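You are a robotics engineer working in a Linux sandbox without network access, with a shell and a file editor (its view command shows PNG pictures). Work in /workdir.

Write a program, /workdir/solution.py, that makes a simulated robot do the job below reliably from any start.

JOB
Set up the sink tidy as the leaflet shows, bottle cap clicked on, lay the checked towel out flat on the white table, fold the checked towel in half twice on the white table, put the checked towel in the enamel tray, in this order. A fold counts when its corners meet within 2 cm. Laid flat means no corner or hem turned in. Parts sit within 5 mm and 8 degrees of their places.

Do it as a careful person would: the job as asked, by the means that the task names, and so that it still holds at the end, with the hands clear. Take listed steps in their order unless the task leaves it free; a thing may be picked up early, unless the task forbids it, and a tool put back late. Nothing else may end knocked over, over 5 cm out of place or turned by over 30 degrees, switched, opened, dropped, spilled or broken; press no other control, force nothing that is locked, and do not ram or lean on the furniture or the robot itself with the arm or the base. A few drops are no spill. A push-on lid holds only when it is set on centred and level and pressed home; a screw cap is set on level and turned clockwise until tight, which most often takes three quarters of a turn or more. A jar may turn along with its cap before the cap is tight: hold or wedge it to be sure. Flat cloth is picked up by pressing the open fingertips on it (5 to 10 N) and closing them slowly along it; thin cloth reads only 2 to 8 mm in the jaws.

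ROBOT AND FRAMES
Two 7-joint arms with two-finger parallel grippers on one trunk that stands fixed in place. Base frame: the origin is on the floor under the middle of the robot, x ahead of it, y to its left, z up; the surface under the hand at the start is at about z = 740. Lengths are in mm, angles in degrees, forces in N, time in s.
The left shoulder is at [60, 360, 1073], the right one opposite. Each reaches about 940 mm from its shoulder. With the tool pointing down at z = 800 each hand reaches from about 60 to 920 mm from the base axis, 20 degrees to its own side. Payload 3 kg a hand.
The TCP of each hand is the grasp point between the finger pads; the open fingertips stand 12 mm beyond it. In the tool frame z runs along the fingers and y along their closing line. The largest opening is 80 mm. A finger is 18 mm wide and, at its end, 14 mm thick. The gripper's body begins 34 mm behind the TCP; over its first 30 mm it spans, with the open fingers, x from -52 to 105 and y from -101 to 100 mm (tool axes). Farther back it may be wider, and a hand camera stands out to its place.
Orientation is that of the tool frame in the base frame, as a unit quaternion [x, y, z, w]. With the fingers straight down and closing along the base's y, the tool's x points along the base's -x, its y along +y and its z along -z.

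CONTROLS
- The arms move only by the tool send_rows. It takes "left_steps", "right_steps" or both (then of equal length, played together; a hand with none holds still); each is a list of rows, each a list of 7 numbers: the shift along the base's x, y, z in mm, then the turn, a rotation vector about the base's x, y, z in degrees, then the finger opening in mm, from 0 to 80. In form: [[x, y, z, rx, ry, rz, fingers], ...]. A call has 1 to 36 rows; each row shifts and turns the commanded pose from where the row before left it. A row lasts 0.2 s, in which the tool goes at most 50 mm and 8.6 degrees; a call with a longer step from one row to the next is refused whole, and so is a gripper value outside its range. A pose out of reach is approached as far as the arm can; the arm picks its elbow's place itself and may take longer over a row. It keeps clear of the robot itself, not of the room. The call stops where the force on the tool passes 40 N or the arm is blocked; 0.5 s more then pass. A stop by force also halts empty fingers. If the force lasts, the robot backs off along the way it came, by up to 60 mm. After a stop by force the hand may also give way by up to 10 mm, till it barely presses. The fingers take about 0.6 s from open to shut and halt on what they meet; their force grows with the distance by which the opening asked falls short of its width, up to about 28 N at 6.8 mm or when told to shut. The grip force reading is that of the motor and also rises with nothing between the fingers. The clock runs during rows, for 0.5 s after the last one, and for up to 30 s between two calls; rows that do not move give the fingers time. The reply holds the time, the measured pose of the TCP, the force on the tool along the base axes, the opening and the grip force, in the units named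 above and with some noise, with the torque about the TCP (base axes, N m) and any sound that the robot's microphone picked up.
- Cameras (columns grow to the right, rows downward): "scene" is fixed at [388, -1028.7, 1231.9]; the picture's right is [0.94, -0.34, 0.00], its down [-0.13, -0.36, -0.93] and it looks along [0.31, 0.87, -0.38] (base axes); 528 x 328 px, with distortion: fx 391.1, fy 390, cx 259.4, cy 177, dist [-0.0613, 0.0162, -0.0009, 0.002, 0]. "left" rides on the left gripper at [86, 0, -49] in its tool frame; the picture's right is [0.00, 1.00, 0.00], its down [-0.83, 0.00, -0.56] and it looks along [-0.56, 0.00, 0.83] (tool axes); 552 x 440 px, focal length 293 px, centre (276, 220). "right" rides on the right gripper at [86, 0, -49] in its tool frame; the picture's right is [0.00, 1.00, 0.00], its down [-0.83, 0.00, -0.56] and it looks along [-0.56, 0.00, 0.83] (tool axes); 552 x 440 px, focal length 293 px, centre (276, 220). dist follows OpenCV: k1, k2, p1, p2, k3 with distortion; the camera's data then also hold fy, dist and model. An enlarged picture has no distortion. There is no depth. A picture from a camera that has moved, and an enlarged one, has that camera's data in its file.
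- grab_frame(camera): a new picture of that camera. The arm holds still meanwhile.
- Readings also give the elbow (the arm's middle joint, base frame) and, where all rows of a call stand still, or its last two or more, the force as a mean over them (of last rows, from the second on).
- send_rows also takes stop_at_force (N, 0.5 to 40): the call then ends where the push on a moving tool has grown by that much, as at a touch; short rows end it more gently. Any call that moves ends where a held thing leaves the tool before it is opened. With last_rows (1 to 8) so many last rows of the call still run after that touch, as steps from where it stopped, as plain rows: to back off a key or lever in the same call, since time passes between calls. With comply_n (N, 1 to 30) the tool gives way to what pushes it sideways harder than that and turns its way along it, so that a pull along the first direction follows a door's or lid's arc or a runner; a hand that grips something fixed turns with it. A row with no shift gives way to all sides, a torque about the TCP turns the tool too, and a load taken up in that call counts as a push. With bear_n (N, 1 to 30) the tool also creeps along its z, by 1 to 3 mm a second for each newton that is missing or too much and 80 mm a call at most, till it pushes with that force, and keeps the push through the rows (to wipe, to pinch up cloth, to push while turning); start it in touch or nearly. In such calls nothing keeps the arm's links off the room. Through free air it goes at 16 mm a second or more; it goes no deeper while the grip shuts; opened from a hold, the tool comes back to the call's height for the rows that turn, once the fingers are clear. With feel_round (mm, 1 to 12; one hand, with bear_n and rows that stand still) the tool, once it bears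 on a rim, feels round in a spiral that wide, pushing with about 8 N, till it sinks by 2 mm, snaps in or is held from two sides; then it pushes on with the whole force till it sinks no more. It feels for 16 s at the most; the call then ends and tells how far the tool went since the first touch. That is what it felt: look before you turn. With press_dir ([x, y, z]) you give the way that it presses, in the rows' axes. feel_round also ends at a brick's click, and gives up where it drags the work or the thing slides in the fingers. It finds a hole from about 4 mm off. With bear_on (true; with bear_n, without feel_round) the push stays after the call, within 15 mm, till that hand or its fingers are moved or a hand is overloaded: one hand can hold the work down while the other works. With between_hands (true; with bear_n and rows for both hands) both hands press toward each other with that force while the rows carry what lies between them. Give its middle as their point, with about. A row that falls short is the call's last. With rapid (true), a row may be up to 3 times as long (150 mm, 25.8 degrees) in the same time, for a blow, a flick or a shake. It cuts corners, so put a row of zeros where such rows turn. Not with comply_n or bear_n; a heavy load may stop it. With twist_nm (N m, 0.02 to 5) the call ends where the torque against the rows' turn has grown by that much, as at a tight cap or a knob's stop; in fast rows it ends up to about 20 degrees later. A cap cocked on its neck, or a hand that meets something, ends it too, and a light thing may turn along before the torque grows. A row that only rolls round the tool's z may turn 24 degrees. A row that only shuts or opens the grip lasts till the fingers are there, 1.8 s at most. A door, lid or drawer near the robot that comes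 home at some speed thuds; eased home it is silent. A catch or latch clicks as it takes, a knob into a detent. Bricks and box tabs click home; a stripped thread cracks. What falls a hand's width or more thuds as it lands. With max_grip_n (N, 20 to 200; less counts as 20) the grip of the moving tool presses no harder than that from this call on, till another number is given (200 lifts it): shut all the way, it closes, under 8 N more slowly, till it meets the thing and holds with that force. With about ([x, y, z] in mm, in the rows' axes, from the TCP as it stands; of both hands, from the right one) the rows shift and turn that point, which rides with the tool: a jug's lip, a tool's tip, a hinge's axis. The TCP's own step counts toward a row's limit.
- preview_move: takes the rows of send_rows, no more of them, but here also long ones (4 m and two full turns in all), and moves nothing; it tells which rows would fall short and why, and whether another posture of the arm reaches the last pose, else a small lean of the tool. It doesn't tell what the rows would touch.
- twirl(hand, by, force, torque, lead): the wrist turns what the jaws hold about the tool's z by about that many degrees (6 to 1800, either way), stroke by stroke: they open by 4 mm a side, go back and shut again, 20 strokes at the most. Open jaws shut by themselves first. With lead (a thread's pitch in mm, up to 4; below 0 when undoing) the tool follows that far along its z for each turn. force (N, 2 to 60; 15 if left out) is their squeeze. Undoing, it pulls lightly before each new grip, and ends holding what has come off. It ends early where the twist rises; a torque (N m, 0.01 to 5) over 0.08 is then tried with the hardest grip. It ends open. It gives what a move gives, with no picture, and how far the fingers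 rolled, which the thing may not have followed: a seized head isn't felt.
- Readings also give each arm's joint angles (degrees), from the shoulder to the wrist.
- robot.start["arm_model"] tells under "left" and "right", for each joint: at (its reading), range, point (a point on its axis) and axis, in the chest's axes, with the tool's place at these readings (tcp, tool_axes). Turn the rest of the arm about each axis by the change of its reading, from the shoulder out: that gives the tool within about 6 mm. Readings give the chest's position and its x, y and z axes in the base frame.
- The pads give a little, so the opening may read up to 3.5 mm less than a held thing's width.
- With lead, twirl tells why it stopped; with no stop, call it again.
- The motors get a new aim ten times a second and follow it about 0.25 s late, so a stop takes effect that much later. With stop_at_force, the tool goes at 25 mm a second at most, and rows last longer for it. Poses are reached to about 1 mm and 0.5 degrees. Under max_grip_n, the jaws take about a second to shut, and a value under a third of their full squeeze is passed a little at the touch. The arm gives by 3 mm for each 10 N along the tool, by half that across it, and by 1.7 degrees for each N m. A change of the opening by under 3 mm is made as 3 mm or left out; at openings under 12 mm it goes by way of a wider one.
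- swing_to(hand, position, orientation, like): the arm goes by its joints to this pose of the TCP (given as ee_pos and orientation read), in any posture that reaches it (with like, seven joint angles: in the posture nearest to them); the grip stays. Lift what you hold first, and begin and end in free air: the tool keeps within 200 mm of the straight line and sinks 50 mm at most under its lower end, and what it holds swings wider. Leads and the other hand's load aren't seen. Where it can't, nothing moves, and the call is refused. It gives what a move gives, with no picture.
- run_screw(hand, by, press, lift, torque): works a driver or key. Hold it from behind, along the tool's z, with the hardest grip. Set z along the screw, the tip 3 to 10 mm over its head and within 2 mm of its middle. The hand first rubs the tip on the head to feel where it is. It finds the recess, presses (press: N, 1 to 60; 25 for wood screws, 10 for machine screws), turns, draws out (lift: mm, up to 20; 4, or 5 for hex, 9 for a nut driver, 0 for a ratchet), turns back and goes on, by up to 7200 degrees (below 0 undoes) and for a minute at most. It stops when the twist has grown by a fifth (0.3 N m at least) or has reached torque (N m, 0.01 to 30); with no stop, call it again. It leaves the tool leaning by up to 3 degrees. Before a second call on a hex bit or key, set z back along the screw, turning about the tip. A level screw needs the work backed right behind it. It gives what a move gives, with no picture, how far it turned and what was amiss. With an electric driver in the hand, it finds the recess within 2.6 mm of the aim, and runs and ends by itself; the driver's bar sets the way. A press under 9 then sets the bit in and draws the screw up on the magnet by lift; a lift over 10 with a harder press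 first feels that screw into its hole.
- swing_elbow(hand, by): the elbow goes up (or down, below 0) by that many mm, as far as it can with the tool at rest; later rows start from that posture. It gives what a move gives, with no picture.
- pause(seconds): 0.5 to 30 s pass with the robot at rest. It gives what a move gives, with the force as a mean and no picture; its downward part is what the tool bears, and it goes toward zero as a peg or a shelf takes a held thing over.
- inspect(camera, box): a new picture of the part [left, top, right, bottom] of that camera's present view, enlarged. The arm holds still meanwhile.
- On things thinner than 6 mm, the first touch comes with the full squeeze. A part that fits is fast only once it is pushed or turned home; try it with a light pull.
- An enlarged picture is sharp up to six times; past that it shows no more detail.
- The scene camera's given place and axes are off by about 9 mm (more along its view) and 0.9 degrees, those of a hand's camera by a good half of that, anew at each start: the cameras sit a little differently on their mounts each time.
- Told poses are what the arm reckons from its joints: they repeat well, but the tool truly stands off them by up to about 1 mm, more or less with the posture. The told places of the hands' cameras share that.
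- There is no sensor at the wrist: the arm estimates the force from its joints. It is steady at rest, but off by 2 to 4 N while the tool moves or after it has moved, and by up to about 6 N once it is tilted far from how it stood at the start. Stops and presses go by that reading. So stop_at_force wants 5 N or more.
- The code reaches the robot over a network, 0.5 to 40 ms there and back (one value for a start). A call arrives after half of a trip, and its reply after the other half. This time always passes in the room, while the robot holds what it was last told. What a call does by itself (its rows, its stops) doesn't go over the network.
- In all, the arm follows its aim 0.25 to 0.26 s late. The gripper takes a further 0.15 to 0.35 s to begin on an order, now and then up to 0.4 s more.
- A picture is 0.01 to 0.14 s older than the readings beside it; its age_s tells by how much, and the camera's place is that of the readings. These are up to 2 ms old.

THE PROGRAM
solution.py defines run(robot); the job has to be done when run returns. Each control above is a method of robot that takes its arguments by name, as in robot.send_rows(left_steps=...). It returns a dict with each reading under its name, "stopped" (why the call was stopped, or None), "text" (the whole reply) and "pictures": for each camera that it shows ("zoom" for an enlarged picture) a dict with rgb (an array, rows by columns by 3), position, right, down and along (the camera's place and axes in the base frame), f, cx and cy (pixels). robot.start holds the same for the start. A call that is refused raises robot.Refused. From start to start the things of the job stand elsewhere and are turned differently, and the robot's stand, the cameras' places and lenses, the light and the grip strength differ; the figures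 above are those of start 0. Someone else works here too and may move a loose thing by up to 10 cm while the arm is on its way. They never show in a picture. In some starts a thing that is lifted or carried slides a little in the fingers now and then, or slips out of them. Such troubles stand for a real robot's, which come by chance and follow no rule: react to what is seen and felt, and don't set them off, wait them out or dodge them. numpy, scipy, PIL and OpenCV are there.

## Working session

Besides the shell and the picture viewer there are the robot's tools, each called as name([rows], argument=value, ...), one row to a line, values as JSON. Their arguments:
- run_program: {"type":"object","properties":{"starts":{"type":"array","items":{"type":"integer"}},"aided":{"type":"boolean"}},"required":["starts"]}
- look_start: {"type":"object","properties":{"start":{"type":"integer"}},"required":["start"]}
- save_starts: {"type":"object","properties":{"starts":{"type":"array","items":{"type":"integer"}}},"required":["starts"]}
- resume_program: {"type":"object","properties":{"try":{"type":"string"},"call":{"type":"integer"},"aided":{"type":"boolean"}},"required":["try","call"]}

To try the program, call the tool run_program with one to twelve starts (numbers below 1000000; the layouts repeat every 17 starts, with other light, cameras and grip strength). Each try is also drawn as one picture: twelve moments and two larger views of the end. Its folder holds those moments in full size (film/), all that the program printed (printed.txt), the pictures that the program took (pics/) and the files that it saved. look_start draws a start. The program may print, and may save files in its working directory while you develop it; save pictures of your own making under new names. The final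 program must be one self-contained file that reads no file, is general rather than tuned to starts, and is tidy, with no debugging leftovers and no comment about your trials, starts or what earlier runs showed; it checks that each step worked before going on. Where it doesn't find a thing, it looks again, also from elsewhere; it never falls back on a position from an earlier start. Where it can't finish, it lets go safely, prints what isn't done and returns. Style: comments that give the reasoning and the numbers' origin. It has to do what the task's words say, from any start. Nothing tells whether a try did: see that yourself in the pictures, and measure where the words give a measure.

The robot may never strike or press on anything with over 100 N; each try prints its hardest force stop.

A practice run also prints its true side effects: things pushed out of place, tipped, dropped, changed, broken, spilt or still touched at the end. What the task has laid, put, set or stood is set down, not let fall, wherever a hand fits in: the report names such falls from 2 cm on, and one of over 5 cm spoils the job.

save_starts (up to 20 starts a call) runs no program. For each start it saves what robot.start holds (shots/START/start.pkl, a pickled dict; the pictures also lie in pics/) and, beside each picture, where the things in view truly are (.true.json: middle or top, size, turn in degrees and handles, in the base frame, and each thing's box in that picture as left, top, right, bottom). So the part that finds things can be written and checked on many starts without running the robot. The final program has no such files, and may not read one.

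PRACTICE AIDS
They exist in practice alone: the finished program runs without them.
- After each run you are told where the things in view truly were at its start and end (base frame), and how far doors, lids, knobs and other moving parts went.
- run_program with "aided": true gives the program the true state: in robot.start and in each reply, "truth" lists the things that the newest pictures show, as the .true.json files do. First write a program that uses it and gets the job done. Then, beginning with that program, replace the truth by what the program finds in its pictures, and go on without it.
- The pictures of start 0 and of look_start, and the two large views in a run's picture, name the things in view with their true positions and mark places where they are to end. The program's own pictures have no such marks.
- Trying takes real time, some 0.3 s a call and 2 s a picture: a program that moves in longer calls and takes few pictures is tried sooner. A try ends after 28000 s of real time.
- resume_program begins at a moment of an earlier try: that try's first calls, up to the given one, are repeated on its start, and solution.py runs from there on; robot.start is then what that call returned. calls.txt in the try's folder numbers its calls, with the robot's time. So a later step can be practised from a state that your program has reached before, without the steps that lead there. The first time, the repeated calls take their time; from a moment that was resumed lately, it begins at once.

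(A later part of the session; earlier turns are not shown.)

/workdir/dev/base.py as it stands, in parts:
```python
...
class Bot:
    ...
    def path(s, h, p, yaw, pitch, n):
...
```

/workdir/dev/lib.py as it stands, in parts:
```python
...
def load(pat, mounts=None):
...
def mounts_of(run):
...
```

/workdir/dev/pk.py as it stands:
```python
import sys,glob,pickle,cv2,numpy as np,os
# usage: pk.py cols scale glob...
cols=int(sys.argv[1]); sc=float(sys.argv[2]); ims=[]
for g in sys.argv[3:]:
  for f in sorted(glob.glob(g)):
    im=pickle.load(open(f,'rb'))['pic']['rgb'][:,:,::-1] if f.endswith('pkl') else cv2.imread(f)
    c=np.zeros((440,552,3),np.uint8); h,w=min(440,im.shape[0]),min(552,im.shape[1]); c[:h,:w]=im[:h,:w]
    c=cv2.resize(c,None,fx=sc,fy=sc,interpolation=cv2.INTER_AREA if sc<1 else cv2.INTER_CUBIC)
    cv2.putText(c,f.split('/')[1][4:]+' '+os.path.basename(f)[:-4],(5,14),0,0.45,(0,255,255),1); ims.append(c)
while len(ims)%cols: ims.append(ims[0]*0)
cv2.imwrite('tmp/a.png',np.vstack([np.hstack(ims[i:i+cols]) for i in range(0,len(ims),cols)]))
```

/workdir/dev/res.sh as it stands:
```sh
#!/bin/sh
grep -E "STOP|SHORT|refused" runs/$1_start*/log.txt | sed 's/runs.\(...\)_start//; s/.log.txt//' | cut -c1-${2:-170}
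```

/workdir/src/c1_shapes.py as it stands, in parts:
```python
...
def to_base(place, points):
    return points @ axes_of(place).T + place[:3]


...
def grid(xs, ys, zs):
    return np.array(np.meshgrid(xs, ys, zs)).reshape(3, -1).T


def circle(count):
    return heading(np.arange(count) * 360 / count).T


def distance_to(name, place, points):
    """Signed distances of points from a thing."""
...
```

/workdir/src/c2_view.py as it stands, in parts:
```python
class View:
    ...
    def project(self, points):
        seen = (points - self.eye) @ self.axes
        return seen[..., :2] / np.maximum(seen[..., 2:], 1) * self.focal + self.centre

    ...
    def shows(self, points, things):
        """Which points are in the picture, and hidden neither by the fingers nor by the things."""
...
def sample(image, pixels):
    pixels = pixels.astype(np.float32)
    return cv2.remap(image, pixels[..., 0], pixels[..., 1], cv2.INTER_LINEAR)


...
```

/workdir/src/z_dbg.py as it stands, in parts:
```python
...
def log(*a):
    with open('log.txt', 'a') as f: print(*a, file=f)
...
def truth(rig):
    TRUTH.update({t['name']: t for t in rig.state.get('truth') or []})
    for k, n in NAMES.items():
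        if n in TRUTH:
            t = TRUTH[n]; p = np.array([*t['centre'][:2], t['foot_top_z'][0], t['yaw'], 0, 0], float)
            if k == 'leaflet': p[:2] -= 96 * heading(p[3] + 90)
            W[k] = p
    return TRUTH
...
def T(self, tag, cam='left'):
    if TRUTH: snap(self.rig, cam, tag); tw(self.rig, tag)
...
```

View /workdir/tmp/b.png

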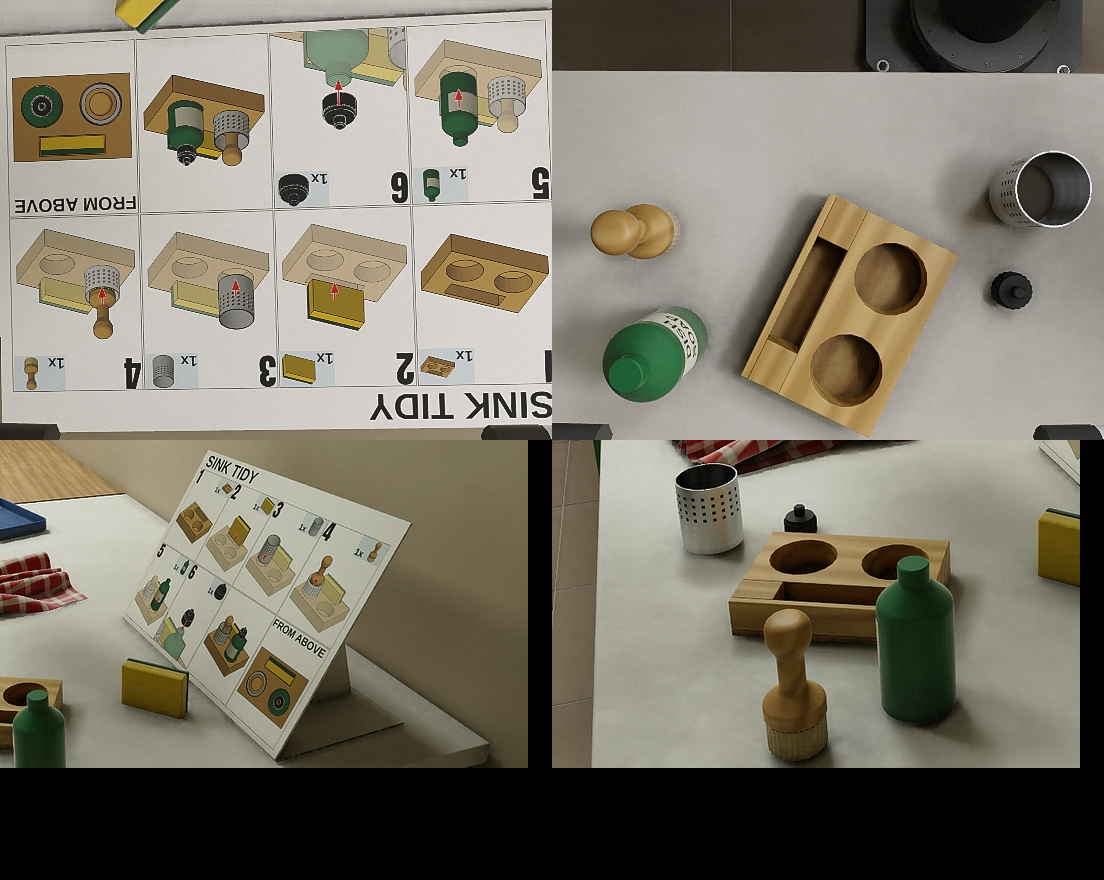

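View /workdir/tmp/a.png

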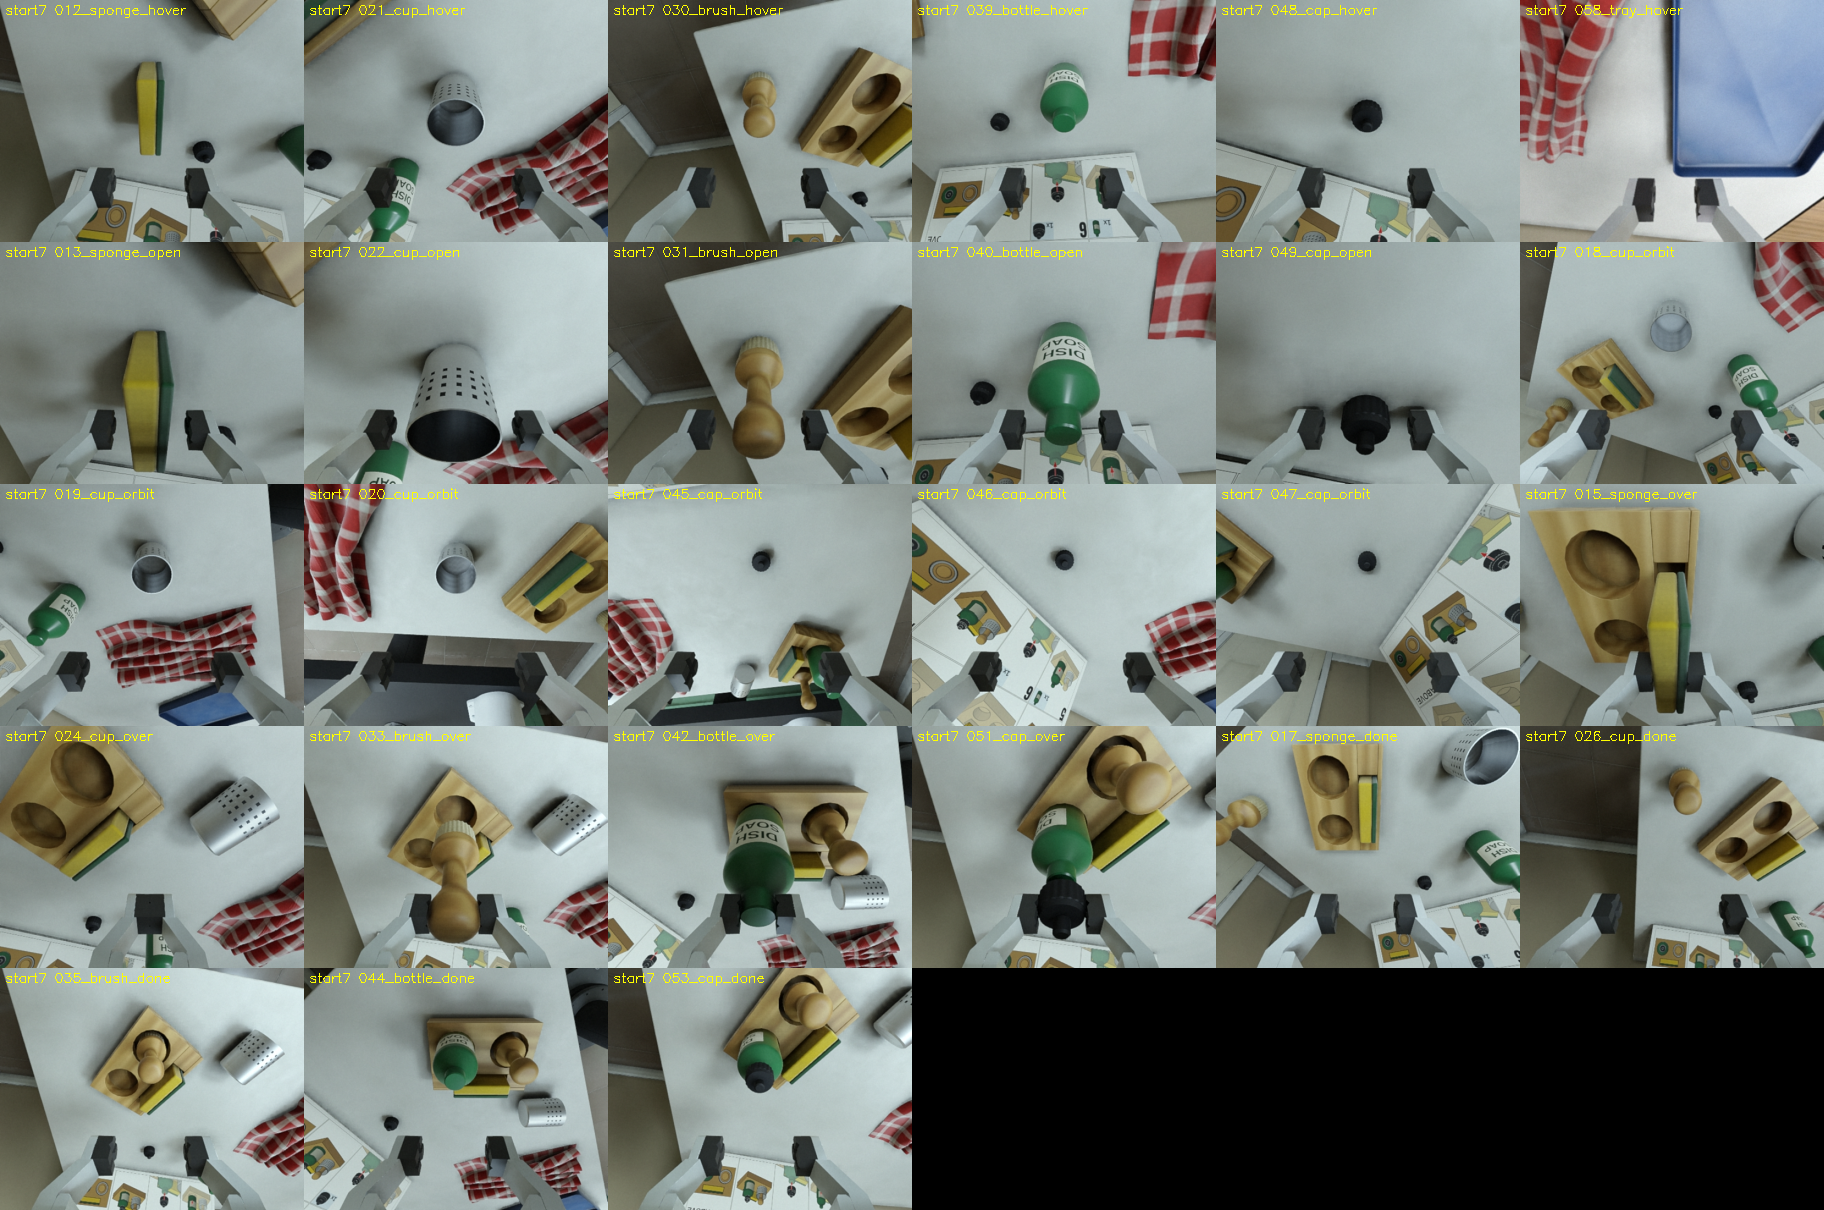

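```bash
cd /workdir; grep -E "MOVED|TILT|SEATED|error|gripped|over:|left the|leaves|slip" runs/017_*/log.txt runs/018_*/log.txt runs/019_*/log.txt | sed 's/runs.\(...\)_start/\1 /; s/.log.txt//' | awk '/MOVED|TILT/ {print; next} /error/ { if ($0 ~ /[0-9][0-9]\./ || $0 ~ /[3-9]\./) print; next} /SEATED/ { if ($0 ~ /[0-9][0-9]\.0/ || $0 ~ /[3-9]\.0/) print; next} /over:/ { if ($0 ~ /w=0/) print }' | cut -c1-190 | awk '!/TILT/ || !seen[$1 $2 $4]++'
```

```text
017 13:[162] over: r p=[408.5, -430.2, 885.5] F=[0.8, 0.7, -2.6] w=0.0
017 13:   error [114.8 -19. ] 38 z -129.0
017 5:   TILT sponge 8 sponge_shut
017 5:[167] over: r p=[543.0, -430.8, 885.4] F=[-1.1, -0.5, 1.2] w=0.0
017 5:   error [196.5 -34.8] 142 z -129.0
017 5:   MOVED tray [494. 106. 740. -97.] [480.  86. 740. -89.] edge
017 5:   MOVED tray [480.  86. 740. -89.] [480. 232. 740. -87.] loaded
019 1:   error [-153.9 -122.7] 6 z -0.5
019 1:   TILT sponge 16 sponge_in
019 1:   MOVED brush [ 471. -431.  740. -110.    0.    0.] [ 418. -452.  740. -116.    0.    0.] sponge_in
019 1:   SEATED sponge [156.1, 107.3, 6.0] 2
019 11:   error [0. 4.] 0 z 0.0
019 12:   TILT sponge 9 sponge_shut
019 12:   error [2.4 1.1] 0 z -3.0
019 13:   TILT bottle 3 cap_open
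019 3:   error [-222.    2.] 50 z -41.0
019 3:   SEATED sponge [-222.0, 2.0, 6.0] 50
019 3:   MOVED tray [685. 628. 740. -90.   0.   0.] [675. 628. 740. -92.   0.   0.] corner
019 4:   error [-0.   0.6] 0 z -7.0
019 4:[178] over: r p=[641.2, -390.9, 885.0] F=[0.3, -1.0, -0.8] w=0.0
019 4:   error [-233.3  -79.3] -123 z -129.0
019 4:   TILT cap 132 cap_done
019 4:   SEATED cap [-234.3, -43.3, 118.0] 13
019 7:   TILT cup 90 cup_over
019 7:[69] over: r p=[492.5, -296.3, 873.1] F=[-0.5, -0.1, 0.2] w=0.0
019 7:   error [   6.3 -152.6] 87 z -75.10000000000002
019 7:   SEATED cup [6.3, -152.6, 10.0] 87
019 7:   SEATED brush [-0.7, -0.6, 4.0] -180
019 7:   MOVED cup [ 454. -220.  736. -118.    0.    0.] [ 475. -180.  739. -118.    0.    0.] fold2
```

```bash
cd /workdir; grep -n -i -E "slip|left the|leaves|thud" runs/019_*/calls.txt runs/019_*/printed.txt runs/017_*/calls.txt | cut -c1-260 | head -30; sed -n 1,60p runs/019_start7/calls.txt | cut -c1-200
```

```text
1 1.9 s send_rows
2 1.9 s grab_frame
3 2.0 s grab_frame
4 3.6 s send_rows
5 3.6 s grab_frame
6 3.6 s grab_frame
7 5.7 s send_rows
8 10.0 s send_rows
9 10.1 s grab_frame
10 13.4 s send_rows
11 13.4 s grab_frame
12 16.7 s send_rows
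13 16.7 s grab_frame
14 20.0 s send_rows
15 20.0 s grab_frame
16 22.3 s send_rows
17 22.3 s grab_frame
18 26.5 s send_rows
19 28.3 s swing_to
20 28.3 s grab_frame
21 32.4 s send_rows
22 32.4 s grab_frame
23 36.9 s send_rows
24 36.9 s grab_frame
25 38.5 s send_rows
26 38.5 s grab_frame
27 39.6 s send_rows
28 39.6 s grab_frame
29 42.2 s send_rows
30 42.2 s grab_frame
31 45.0 s send_rows
32 45.0 s grab_frame
33 46.1 s send_rows
34 47.6 s send_rows
35 47.6 s grab_frame
36 50.2 s send_rows
37 50.2 s grab_frame
38 54.3 s send_rows
39 54.3 s grab_frame
40 58.4 s send_rows
41 58.4 s grab_frame
42 63.6 s send_rows
43 63.6 s grab_frame
44 65.1 s send_rows
45 65.1 s grab_frame
46 66.7 s send_rows
47 66.7 s grab_frame
48 68.9 s send_rows
49 68.9 s grab_frame
50 70.8 s send_rows
51 73.5 s send_rows
52 73.5 s grab_frame
53 74.9 s send_rows
54 76.4 s send_rows
55 76.4 s grab_frame
56 80.3 s send_rows
57 80.3 s grab_frame
58 84.4 s send_rows
59 84.4 s grab_frame
60 88.5 s send_rows
```

```bash
cd /workdir; for r in 017_start13 017_start5 019_start4; do echo == $r; grep -A7 "plan cap" runs/$r/log.txt | cut -c1-170; done; for r in 019_start1 019_start3 019_start12 019_start11; do echo == $r; grep -A6 "plan sponge" runs/$r/log.txt | cut -c1-170; done; grep -h "GRIP =" runs/017_start0/solution.py runs/019_start1/solution.py; grep -h "sponge gripped" -A1 runs/01[79]*/log.txt | grep -o "w=.*" | paste - - 
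```

```text
== 017_start13
  plan cap [ 294. -412.  756.    6.    0.    0.] [ 409. -431.  862.    4.    0.    0.] [16.   8.5  0. ]
   SHORT ['right hand out of reach, approached as far as the arm can: row 20 (row 20: joint 2, 4 at its end (1 is at the shoulder); short by 41.0 mm and 0.0 degrees)']
   SHORT ['right hand out of reach, approached as far as the arm can: row 1 (row 1: joint 2, 4 at its end (1 is at the shoulder); short by 20.0 mm and 0.0 degrees)']
[159] cap gripped: r p=[296.8, -412.4, 942.4] F=[0.5, -0.8, 0.1] w=0.0
[162] over: r p=[408.5, -430.2, 885.5] F=[0.8, 0.7, -2.6] w=0.0
   error [114.8 -19. ] 38 z -129.0
[167] touch: r p=[523.4, -449.2, 851.4] F=[-0.4, 0.8, -0.5] w=0.0
{'name': 'bottle cap', 'centre': [294.0, -412.0, 753.0], 'size': [30.0, 30.0, 27.0], 'yaw': -124.0, 'tilt': 0, 'foot_top_z': [740.0, 767.0]}
== 017_start5
  plan cap [ 346. -396.  756.    3.    0.    0.] [ 543. -431.  862.    5.    0.    0.] [16.   8.5  0. ]
   SHORT ["right hand out of reach, approached as far as the arm can: row 1 (row 1: the arm would meet the robot's body; short by 3.0 mm and 0.0 degrees)"]
[165] cap gripped: r p=[344.3, -396.7, 811.8] F=[-0.7, -0.6, 0.7] w=0.0
[167] over: r p=[543.0, -430.8, 885.4] F=[-1.1, -0.5, 1.2] w=0.0
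   error [196.5 -34.8] 142 z -129.0
[173] touch: r p=[739.6, -465.7, 851.4] F=[-1.2, 0.0, 0.5] w=0.0
{'name': 'bottle cap', 'centre': [346.0, -396.0, 753.0], 'size': [30.0, 30.0, 27.0], 'yaw': 93.0, 'tilt': 0, 'foot_top_z': [740.0, 767.0]}
[176] pressed: r p=[739.7, -465.4, 837.3] F=[-0.2, -0.9, 1.1] w=0.0
== 019_start4
  plan cap [ 786. -341.  756.   15.    0.    0.] [ 553. -421.  862.   11.    0.    0.] [16.  10.9  0. ]
[175] cap gripped: r p=[786.2, -341.4, 755.8] F=[0.0, -1.8, -1.9] w=28.3
   STOP stopped in row 11 (right hand): the held thing left the tool; the commanded pose is now th
[178] over: r p=[641.2, -390.9, 885.0] F=[0.3, -1.0, -0.8] w=0.0
   error [-233.3  -79.3] -123 z -129.0
[185] touch: r p=[319.2, -500.9, 850.8] F=[0.3, -1.3, -0.2] w=0.0
[187] pressed: r p=[319.2, -500.8, 837.4] F=[0.2, -0.4, -1.1] w=0.0
dth: 0.0
== 019_start1
  plan sponge [ 804. -208.  794.  -84.    0.    0.] [ 611. -362.  800.  -76.    0.    0.] [16. 16.  0.]
[40] sponge gripped: r p=[803.7, -208.1, 794.2] F=[-0.5, 0.1, 0.5] w=19.2
   STOP stopped in row 4 (right hand): the held thing left the tool; the commanded pose is now the
[41] over: r p=[765.2, -238.9, 835.5] F=[0.3, -0.1, 0.0] w=19.2
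   error [-153.9 -122.7] 6 z -0.5
   STOP stopped in row 10 (right hand): the force on the tool changed by as much as was asked; the
[46] in (want 800.0): r p=[456.8, -484.2, 802.9] F=[-0.6, 0.6, 0.5] w=19.2
== 019_start3
  plan sponge [ 754. -210.  794.  -50.  -12.    0.] [ 525. -225.  800.    0.  -12.    0.] [16.  14.4 22. ]
  plan sponge [ 754. -210.  794.  -50.  -12.    0.] [ 525. -225.  800.    0.  -12.    0.] [16.  14.4 22. ]
[39] sponge gripped: r p=[754.0, -210.1, 794.2] F=[1.4, -2.0, -0.1] w=14.8
[42] over: r p=[524.6, -225.4, 835.4] F=[1.5, -0.9, 0.0] w=19.3
   error [-222.    2.] 50 z -41.0
[48] in (want 800.0): r p=[303.4, -223.6, 800.0] F=[1.6, -1.5, 0.5] w=19.3
   SHORT [303.0, -223.0, 945.0, 0.0, -12.0, 0.0] ["right hand 1 (row 1: the arm would meet the robot's body; short by 35.0 mm and 0.0 degrees)"]
   SEATED sponge [-222.0, 2.0, 6.0] 50
== 019_start12
  plan sponge [ 574. -193.  794.   39.    0.  -18.] [ 535. -501.  800.  111.    0.    0.] [16. 16.  0.]
[39] sponge gripped: r p=[573.9, -192.3, 794.7] F=[-1.4, -2.0, 1.9] w=19.8
   TILT sponge 9 sponge_shut
   TILT sponge 9 sponge_over
[44] over: r p=[535.9, -500.8, 834.5] F=[1.2, -1.7, 0.7] w=19.9
   error [2.4 1.1] 0 z -3.0
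   STOP stopped in row 11 (right hand): the force on the tool changed by as much as was asked; the
== 019_start11
  plan sponge [ 619. -236.  794.   80.    0.    0.] [ 592. -380.  800.  -90.    0.    0.] [16. 16.  0.]
[39] sponge gripped: r p=[618.2, -237.5, 793.5] F=[1.0, 0.4, 0.0] w=19.8
[45] over: r p=[591.6, -382.8, 835.0] F=[0.6, -0.5, -0.5] w=19.8
   error [0. 4.] 0 z 0.0
[48] in (want 800.0): r p=[591.3, -378.1, 798.6] F=[-1.4, -1.1, 4.6] w=19.8
   SEATED sponge [1.0, 0.0, 0.0] 0
   unwind right [50.0, -0.0, -35.0, 140.0, -0.0, 41.0, 75.0] [15.0, -0.0, 0.0, 139.0, 0.0, 41.0, 75.0] [50.0, 0.0, -35.0, 139.0, -0.0, 41.0, 75.0] [0.1, 0.0, -0.0, -0.2, 
GRIP = {'sponge': (54, 45, 36), 'cup': (62, 76, 64), 'brush': (90, 56, 44), 'bottle': (112, 48, 40), 'cap': (16, 54, 44)}
GRIP = {'sponge': (54, 45, 36), 'cup': (62, 76, 64), 'brush': (90, 56, 44), 'bottle': (112, 48, 40), 'cap': (16, 54, 44)}
w=19.8	w=19.8
w=19.8	w=19.5
w=19.5	w=19.5
w=19.6	w=19.7
w=20.3	w=19.9
w=20.0	w=19.2
w=19.8	w=19.8
w=19.8	w=19.5
w=19.5	w=18.9
w=18.6	w=19.4
w=19.4	w=14.8
w=19.3	w=19.9
w=19.6	w=18.4
w=18.4	w=19.7
w=19.4	w=19.7
w=19.6	w=19.9
w=19.9	
```

```bash
cd /workdir; python3 dev/pk.py 5 0.62 'runs/019_start1/*_sponge_[hso][hopv]*.pkl' 'runs/019_start1/*_sponge_in.pkl' 'runs/019_start3/*_sponge_[hso][hopv]*.pkl' 'runs/019_start3/*_sponge_in.pkl' 'runs/019_start4/*_cap_[hso][hopv]*.pkl' 'runs/019_start4/*_cap_done.pkl' 'runs/017_start5/*_cap_[hso][hopv]*.pkl' 'runs/017_start5/*_cap_done.pkl' 'runs/019_start12/*_sponge_[hso][hopv]*.pkl' 'runs/019_start12/*_sponge_in.pkl'
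```

```text
(no output)
```

View /workdir/tmp/a.png

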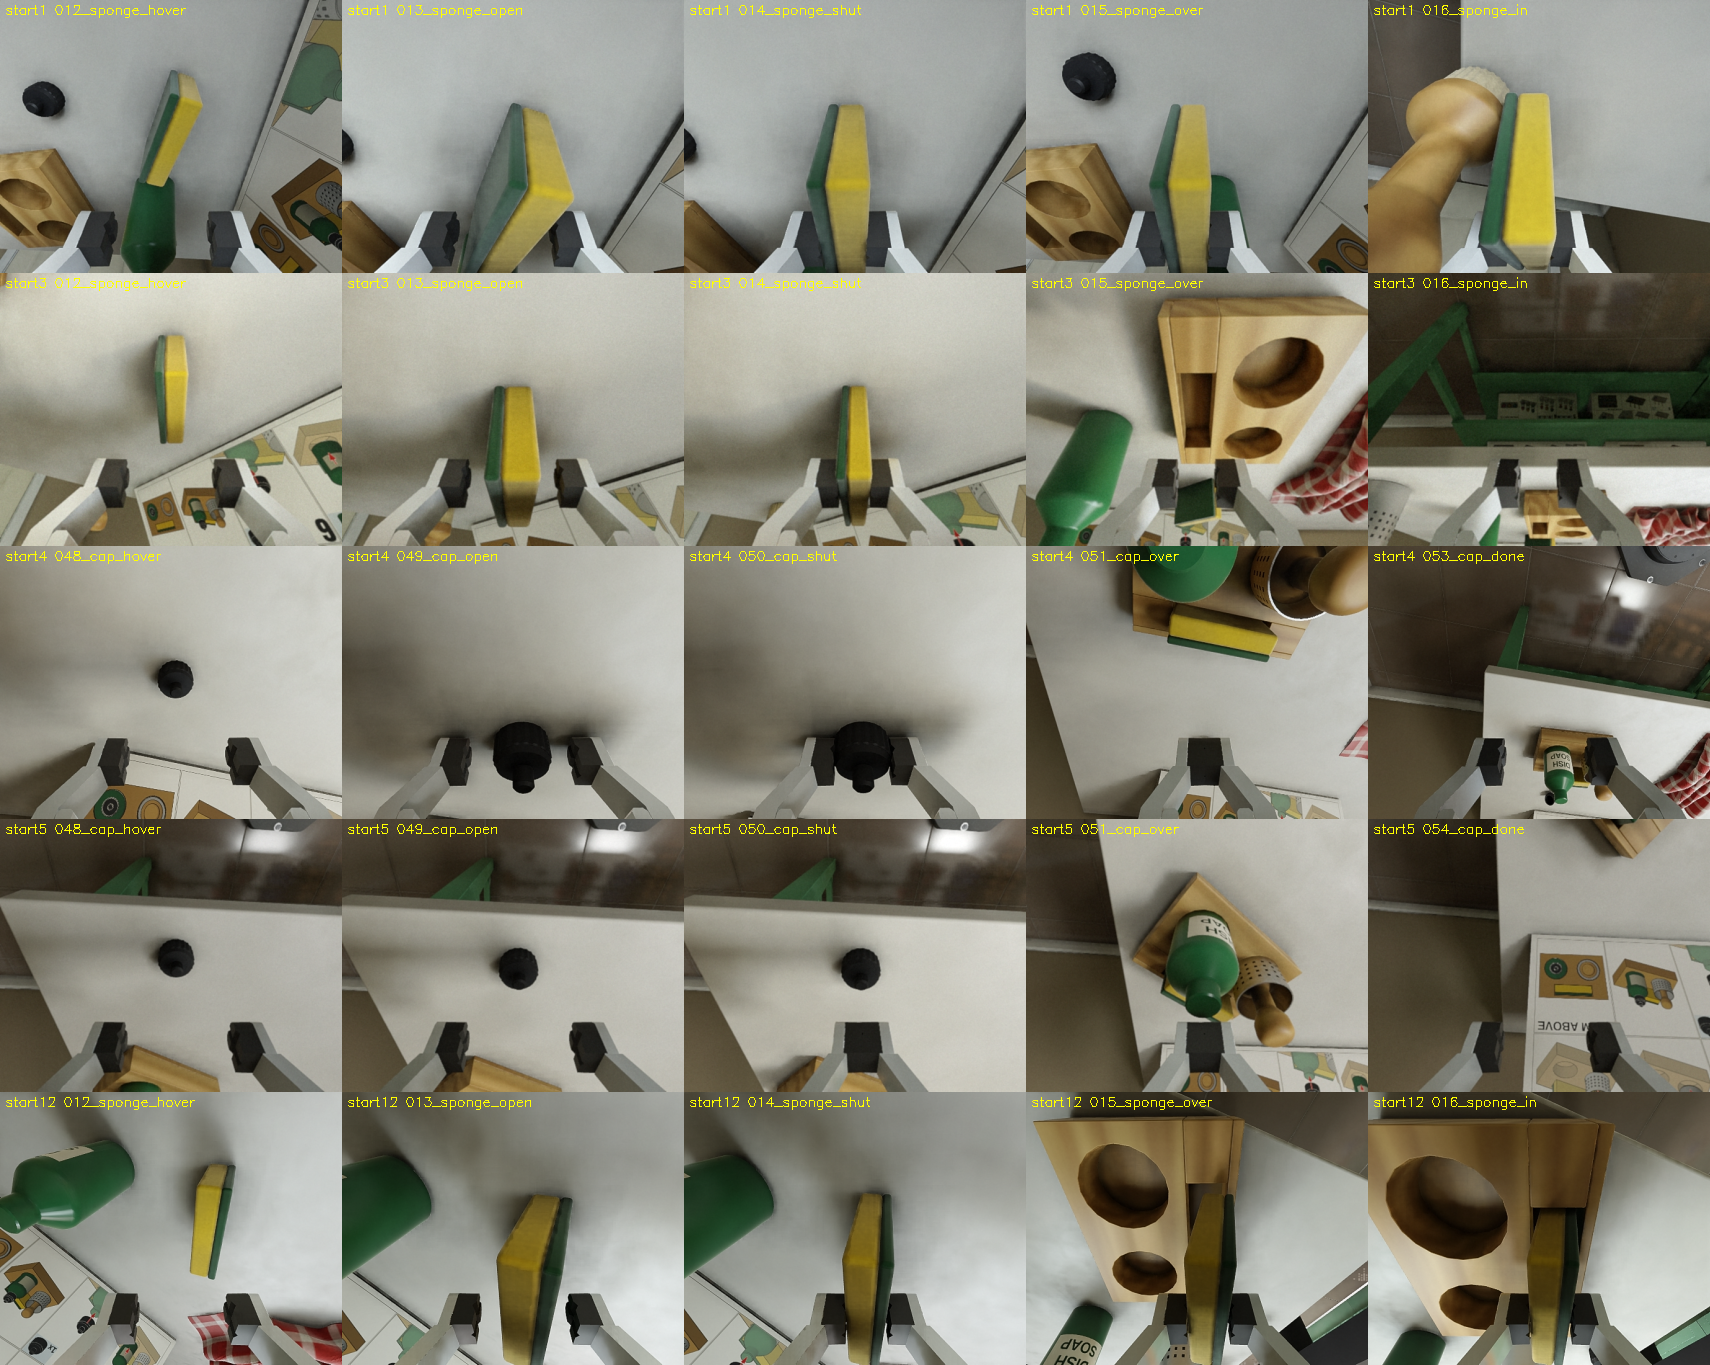

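```bash
cd /workdir; cat > tmp/t.py <<'E'
exec(open('/workdir/dev/lib.py').read())
import matplotlib
E
python3 -c "import matplotlib; print(matplotlib.__version__)"; python3 -c "import cv2, scipy, numpy; print(cv2.__version__, scipy.__version__, numpy.__version__)"
cat > tmp/t.py <<'E'
exec(open('/workdir/dev/lib.py').read())
runs=sorted(glob.glob('runs/017_*')+glob.glob('runs/019_*'))
for r in runs:
    if os.path.exists(r+'/mounts.npy'): os.remove(r+'/mounts.npy')
    mounts_of(r)
E
time python3 tmp/t.py
```

```text
4.12.0 1.16.1 2.3.5
runs/017_start0 tray 4 err [-1.27 -0.97  0.04] q 0.93 mount [-6.61 -3.78 -2.06 -0.03 -0.46 -0.19] 0.2
runs/017_start0 tidy 4 err [-0.93 -0.05 -0.06] q 0.98 mount [ 1.43 -4.35 -9.47 -0.1  -0.   -0.01] 0.6
runs/017_start10 tray 4 err [ 0.51 -0.44  0.33] q 0.96 mount [-0.45 -1.43 -4.   -0.13 -0.16 -0.09] 0.3
runs/017_start10 tidy 4 err [-0.45 -0.27  0.37] q 0.98 mount [ 2.22  1.02  2.73 -0.52  0.18  0.12] 0.5
runs/017_start13 tray 4 err [ 0.06 -1.02 -0.11] q 0.96 mount [ 3.29  4.82 -9.02 -0.14  0.06 -0.01] 0.3
runs/017_start13 tidy 4 err [-0.04  0.04  0.18] q 0.99 mount [-2.9   0.2   5.26 -0.12 -0.23 -0.1 ] 0.5
runs/017_start14 tray 4 err [ 0.48 -0.41 -0.21] q 0.99 mount [-6.43  2.93 -1.61 -0.04 -0.57 -0.27] 0.3
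runs/017_start14 tidy 4 err [-0.17 -0.08  0.33] q 0.97 mount [ 1.33 -2.5  -0.09 -0.03  0.05  0.02] 0.4
runs/017_start2 tray 4 err [ 0.39 -0.66  0.42] q 1.0 mount [ 0.99  3.52 -2.82  0.22  0.02 -0.  ] 0.2
runs/017_start2 tidy 4 err [-0.04  0.7  -0.12] q 0.98 mount [-0.56 -1.64 -5.39 -0.24 -0.16 -0.12] 0.5
runs/017_start5 tray 4 err [-1.16 -1.45 -0.04] q 0.93 mount [ 1.62  1.17 -0.81  0.57  0.09  0.03] 0.3
runs/017_start5 tidy 4 err [-0.65 -0.34 -0.57] q 0.97 mount [-2.66 -1.97  0.45  0.28 -0.21 -0.06] 0.5
runs/019_start1 tray 4 err [ 1.04  0.67 -0.08] q 0.99 mount [ 4.85  1.7  -1.59 -0.14  0.29  0.05] 0.2
runs/019_start1 tidy 4 err [-0.93  0.39 -0.09] q 0.98 mount [ 4.51 -3.58  8.39 -0.08 -0.19 -0.23] 0.5
runs/019_start11 tray 4 err [ 0.92  0.44 -0.24] q 1.0 mount [-1.41 -1.66 -0.46 -0.   -0.35 -0.06] 0.2
runs/019_start11 tidy 4 err [0.32 0.95 0.62] q 0.98 mount [ 1.32  1.03 -0.42 -0.38  0.12  0.05] 0.5
runs/019_start12 tray 4 err [ 0.54  0.56 -0.31] q 1.0 mount [-0.83  0.04  2.28  0.2  -0.05 -0.01] 0.2
runs/019_start12 tidy 4 err [ 0.6  -0.73  0.04] q 0.99 mount [-5.07 -1.49  3.14 -0.02 -0.35 -0.15] 0.5
runs/019_start13 tray 4 err [ 0.29 -1.43 -0.06] q 0.96 mount [ 3.29  3.54 -9.45 -0.23  0.08  0.03] 0.2
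runs/019_start13 tidy 4 err [-0.07 -0.01  0.2 ] q 0.99 mount [-3.21 -0.07  4.74 -0.15 -0.2  -0.1 ] 0.5
runs/019_start15 tray 4 err [-0.27 -0.63  0.24] q 0.99 mount [ 3.16  4.55 -0.16 -0.05  0.41  0.12] 0.2
runs/019_start15 tidy 4 err [ 0.06  0.19 -0.61] q 0.99 mount [-2.    3.39  1.29 -0.3  -0.31 -0.17] 0.5
runs/019_start16 tray 4 err [ 0.91 -0.01  0.17] q 0.98 mount [ 3.38  4.25 -0.3  -0.36  0.18  0.04] 0.3
runs/019_start16 tidy 4 err [-0.39  0.65  1.01] q 0.99 mount [ 1.37 -0.57 -3.2  -0.13 -0.03 -0.04] 0.5
runs/019_start3 tray 4 err [ 1.45 -0.42 -0.23] q 0.92 mount [1.14 1.65 1.85 0.09 0.19 0.07] 0.3
runs/019_start3 tidy 4 err [ 2.05 -0.1   0.41] q 0.94 mount [ 1.14  4.68  0.84 -0.66 -0.25 -0.22] 0.5
runs/019_start4 tray 4 err [ 0.15 -1.89  0.35] q 0.95 mount [ 7.25  0.94 -2.91  0.42  0.33  0.05] 0.2
runs/019_start4 tidy 4 err [ 0.5  -0.61  0.59] q 0.98 mount [-3.13  1.89 -2.09 -0.16  0.04  0.09] 0.5
runs/019_start6 tray 4 err [ 1.58 -0.68  0.16] q 1.0 mount [-4.66  6.59 -3.51 -0.2  -0.14 -0.03] 0.2
runs/019_start6 tidy 4 err [-0.24 -0.08 -0.44] q 0.99 mount [-1.56  4.91 -7.99 -0.42 -0.36 -0.22] 0.4
runs/019_start7 tray 4 err [ 0.93 -0.79  0.19] q 0.96 mount [-1.49  0.5  -0.22 -0.28 -0.12 -0.03] 0.2
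runs/019_start7 tidy 4 err [-0.71 -0.53  0.18] q 0.98 mount [ 0.84  1.77 -6.05 -0.41 -0.2  -0.15] 0.5
runs/019_start8 tray 4 err [-0.13 -0.59 -0.16] q 0.93 mount [-3.47 -2.75 -2.72  0.54 -0.07 -0.01] 0.3
runs/019_start8 tidy 4 err [-0.19  0.07 -0.2 ] q 1.0 mount [-1.45 -1.43 10.02 -0.01 -0.07 -0.01] 0.5
runs/019_start9 tray 4 err [ 0.78 -1.24  0.12] q 0.96 mount [ 2.99  5.24 -3.55 -0.16  0.09  0.01] 0.2
runs/019_start9 tidy 4 err [-0.93  0.63 -0.05] q 0.97 mount [ 0.65 -4.09 -4.69 -0.12  0.38  0.25] 0.5Traceback (most recent call last):
  File "<string>", line 1, in <module>
    import matplotlib; print(matplotlib.__version__)
    ^^^^^^^^^^^^^^^^^
ModuleNotFoundError: No module named 'matplotlib'

real	0m8.795s
user	0m14.031s
sys	0m0.316s
```

```bash
cd /workdir; cat > tmp/t.py <<'E'
exec(open('/workdir/dev/lib.py').read())
runs=sorted(glob.glob('runs/017_*')+glob.glob('runs/019_*'))
D={}
def feat(v):
    smooth = cv2.GaussianBlur(v.rgb, (0, 0), 0.6); bright = smooth.sum(axis=2)
    white = np.median(smooth[bright >= np.percentile(bright, 70)], axis=0)
    return (smooth/white).astype(np.float32)
PT={'tidy':[[-70,45,32],[70,45,32],[0,-45,32],[0,10,32],[-70,-48,32],[70,-48,32]],'brush':[[0,0,88],[0,0,30],[0,0,60]],'bottle':[[0,0,110],[0,0,95]],'cap':[[0,0,10],[0,0,15]],'cup':[[0,0,60],[0,0,30],[0,0,10]],
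 'sponge':[[x,-5,57] for x in (-25,0,25)],'sponge2':[[x,8.5,57] for x in (-25,0,25)],'tray':[[x,y,3] for x in (-80,0,80) for y in (-120,0,120)]}
for r in runs:
    M=mounts_of(r)
    for v in load(r+'/*_survey.pkl',M)+load(r+'/*_tidy_orbit.pkl',M)+load(r+'/*_sponge_orbit.pkl',M)+load(r+'/*_sponge_hover.pkl',M)+load(r+'/*_tray_orbit.pkl',M):
        f=feat(v)
        for n,p in PT.items():
            k=n.rstrip('2')
            if k not in v.T: continue
            P=to_base(v.T[k],np.array(p,float)); ok=v.shows(P,{o:(a,2.0) for o,a in v.T.items() if o!=k})
            if ok.any(): D.setdefault(n,[]).append(sample(f,v.project(P[ok])[None])[0])
        F=v.truth.get('white table')
        if F and v.hand=='right':
            x0=F['top'][0]-365; y0=F['top'][1]-595
            P=grid(np.arange(x0+10,x0+420,25),np.arange(y0+10,-130,25),[740]); ok=v.shows(P,{o:(a,8.0) for o,a in v.T.items()})
            for o,a in v.T.items(): ok&=distance_to(o,a,P)>4
            if ok.any(): D.setdefault('table',[]).append(sample(f,v.project(P[ok])[None])[0])
            P=np.vstack([grid([x0-12],np.arange(y0+10,-130,25),[740]),grid(np.arange(x0+10,x0+420,25),[y0-12],[740])]); ok=v.shows(P,{o:(a,8.0) for o,a in v.T.items()})
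            if ok.any(): D.setdefault('floor',[]).append(sample(f,v.project(P[ok])[None])[0])
im=np.full((900,1800,3),255,np.uint8)
col={'tidy':(0,120,220),'brush':(0,60,160),'bottle':(0,160,0),'cap':(0,0,0),'cup':(255,0,255),'sponge':(0,220,220),'sponge2':(120,120,0),'tray':(255,0,0),'table':(190,190,190),'floor':(0,0,255)}
for n in ['table','floor']+list(PT):
    d=np.vstack(D[n])+0.04; a=np.log(d[:,0]/d[:,1]); b=np.log(d[:,1]/d[:,2]); L=d.mean(1)-0.04
    print(f'{n:8}',len(d),'R/G',np.percentile(a,[1,5,50,95,99]),'G/B',np.percentile(b,[1,5,50,95,99]),'L',np.percentile(L,[1,5,50,95,99]))
    for x,y,l in zip(a,b,L):
        cv2.circle(im,(int(520+x*380),int(650-y*380)),1,col[n],-1); cv2.circle(im,(int(950+l*600),int(650-y*380)),1,col[n],-1)
cv2.imwrite('tmp/a.png',im)
E
time python3 tmp/t.py
```

```text
table    21529 R/G [-0.03 -0.02 -0.    0.02  0.05] G/B [-0.03 -0.02  0.01  0.06  0.13] L [0.42 0.64 0.93 1.08 1.16]
floor    2357 R/G [-0.29 -0.04  0.1   0.18  0.22] G/B [-0.07 -0.01  0.16  0.33  0.41] L [0.07 0.11 0.31 0.69 0.89]
tidy     837 R/G [0.09 0.12 0.18 0.26 0.3 ] G/B [0.16 0.2  0.45 0.6  0.66] L [0.45 0.55 0.7  0.86 0.92]
brush    241 R/G [0.1  0.15 0.22 0.37 0.42] G/B [0.23 0.28 0.51 0.73 0.78] L [0.27 0.3  0.57 0.81 0.92]
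bottle   161 R/G [-0.99 -0.95 -0.71 -0.45 -0.17] G/B [0.04 0.29 0.47 0.59 0.65] L [0.13 0.14 0.32 0.46 0.86]
cap      173 R/G [-0.11 -0.07 -0.02  0.07  0.11] G/B [-0.11 -0.09 -0.02  0.09  0.16] L [0.02 0.04 0.15 0.27 0.3 ]
cup      285 R/G [-0.07 -0.06  0.    0.07  0.11] G/B [-0.1  -0.08  0.02  0.12  0.17] L [0.13 0.17 0.54 0.76 0.9 ]
sponge   432 R/G [0.06 0.08 0.12 0.15 0.18] G/B [0.53 0.65 1.06 1.4  1.57] L [0.5  0.61 0.69 0.8  0.85]
sponge2  435 R/G [-0.56 -0.53 -0.4  -0.15  0.02] G/B [0.11 0.16 0.3  0.47 0.56] L [0.15 0.22 0.32 0.47 0.69]
tray     939 R/G [-0.32 -0.29 -0.15 -0.06 -0.04] G/B [-0.39 -0.34 -0.22 -0.1  -0.07] L [0.22 0.45 0.66 0.87 0.91]
real	0m5.093s
user	0m5.142s
sys	0m0.104s
```

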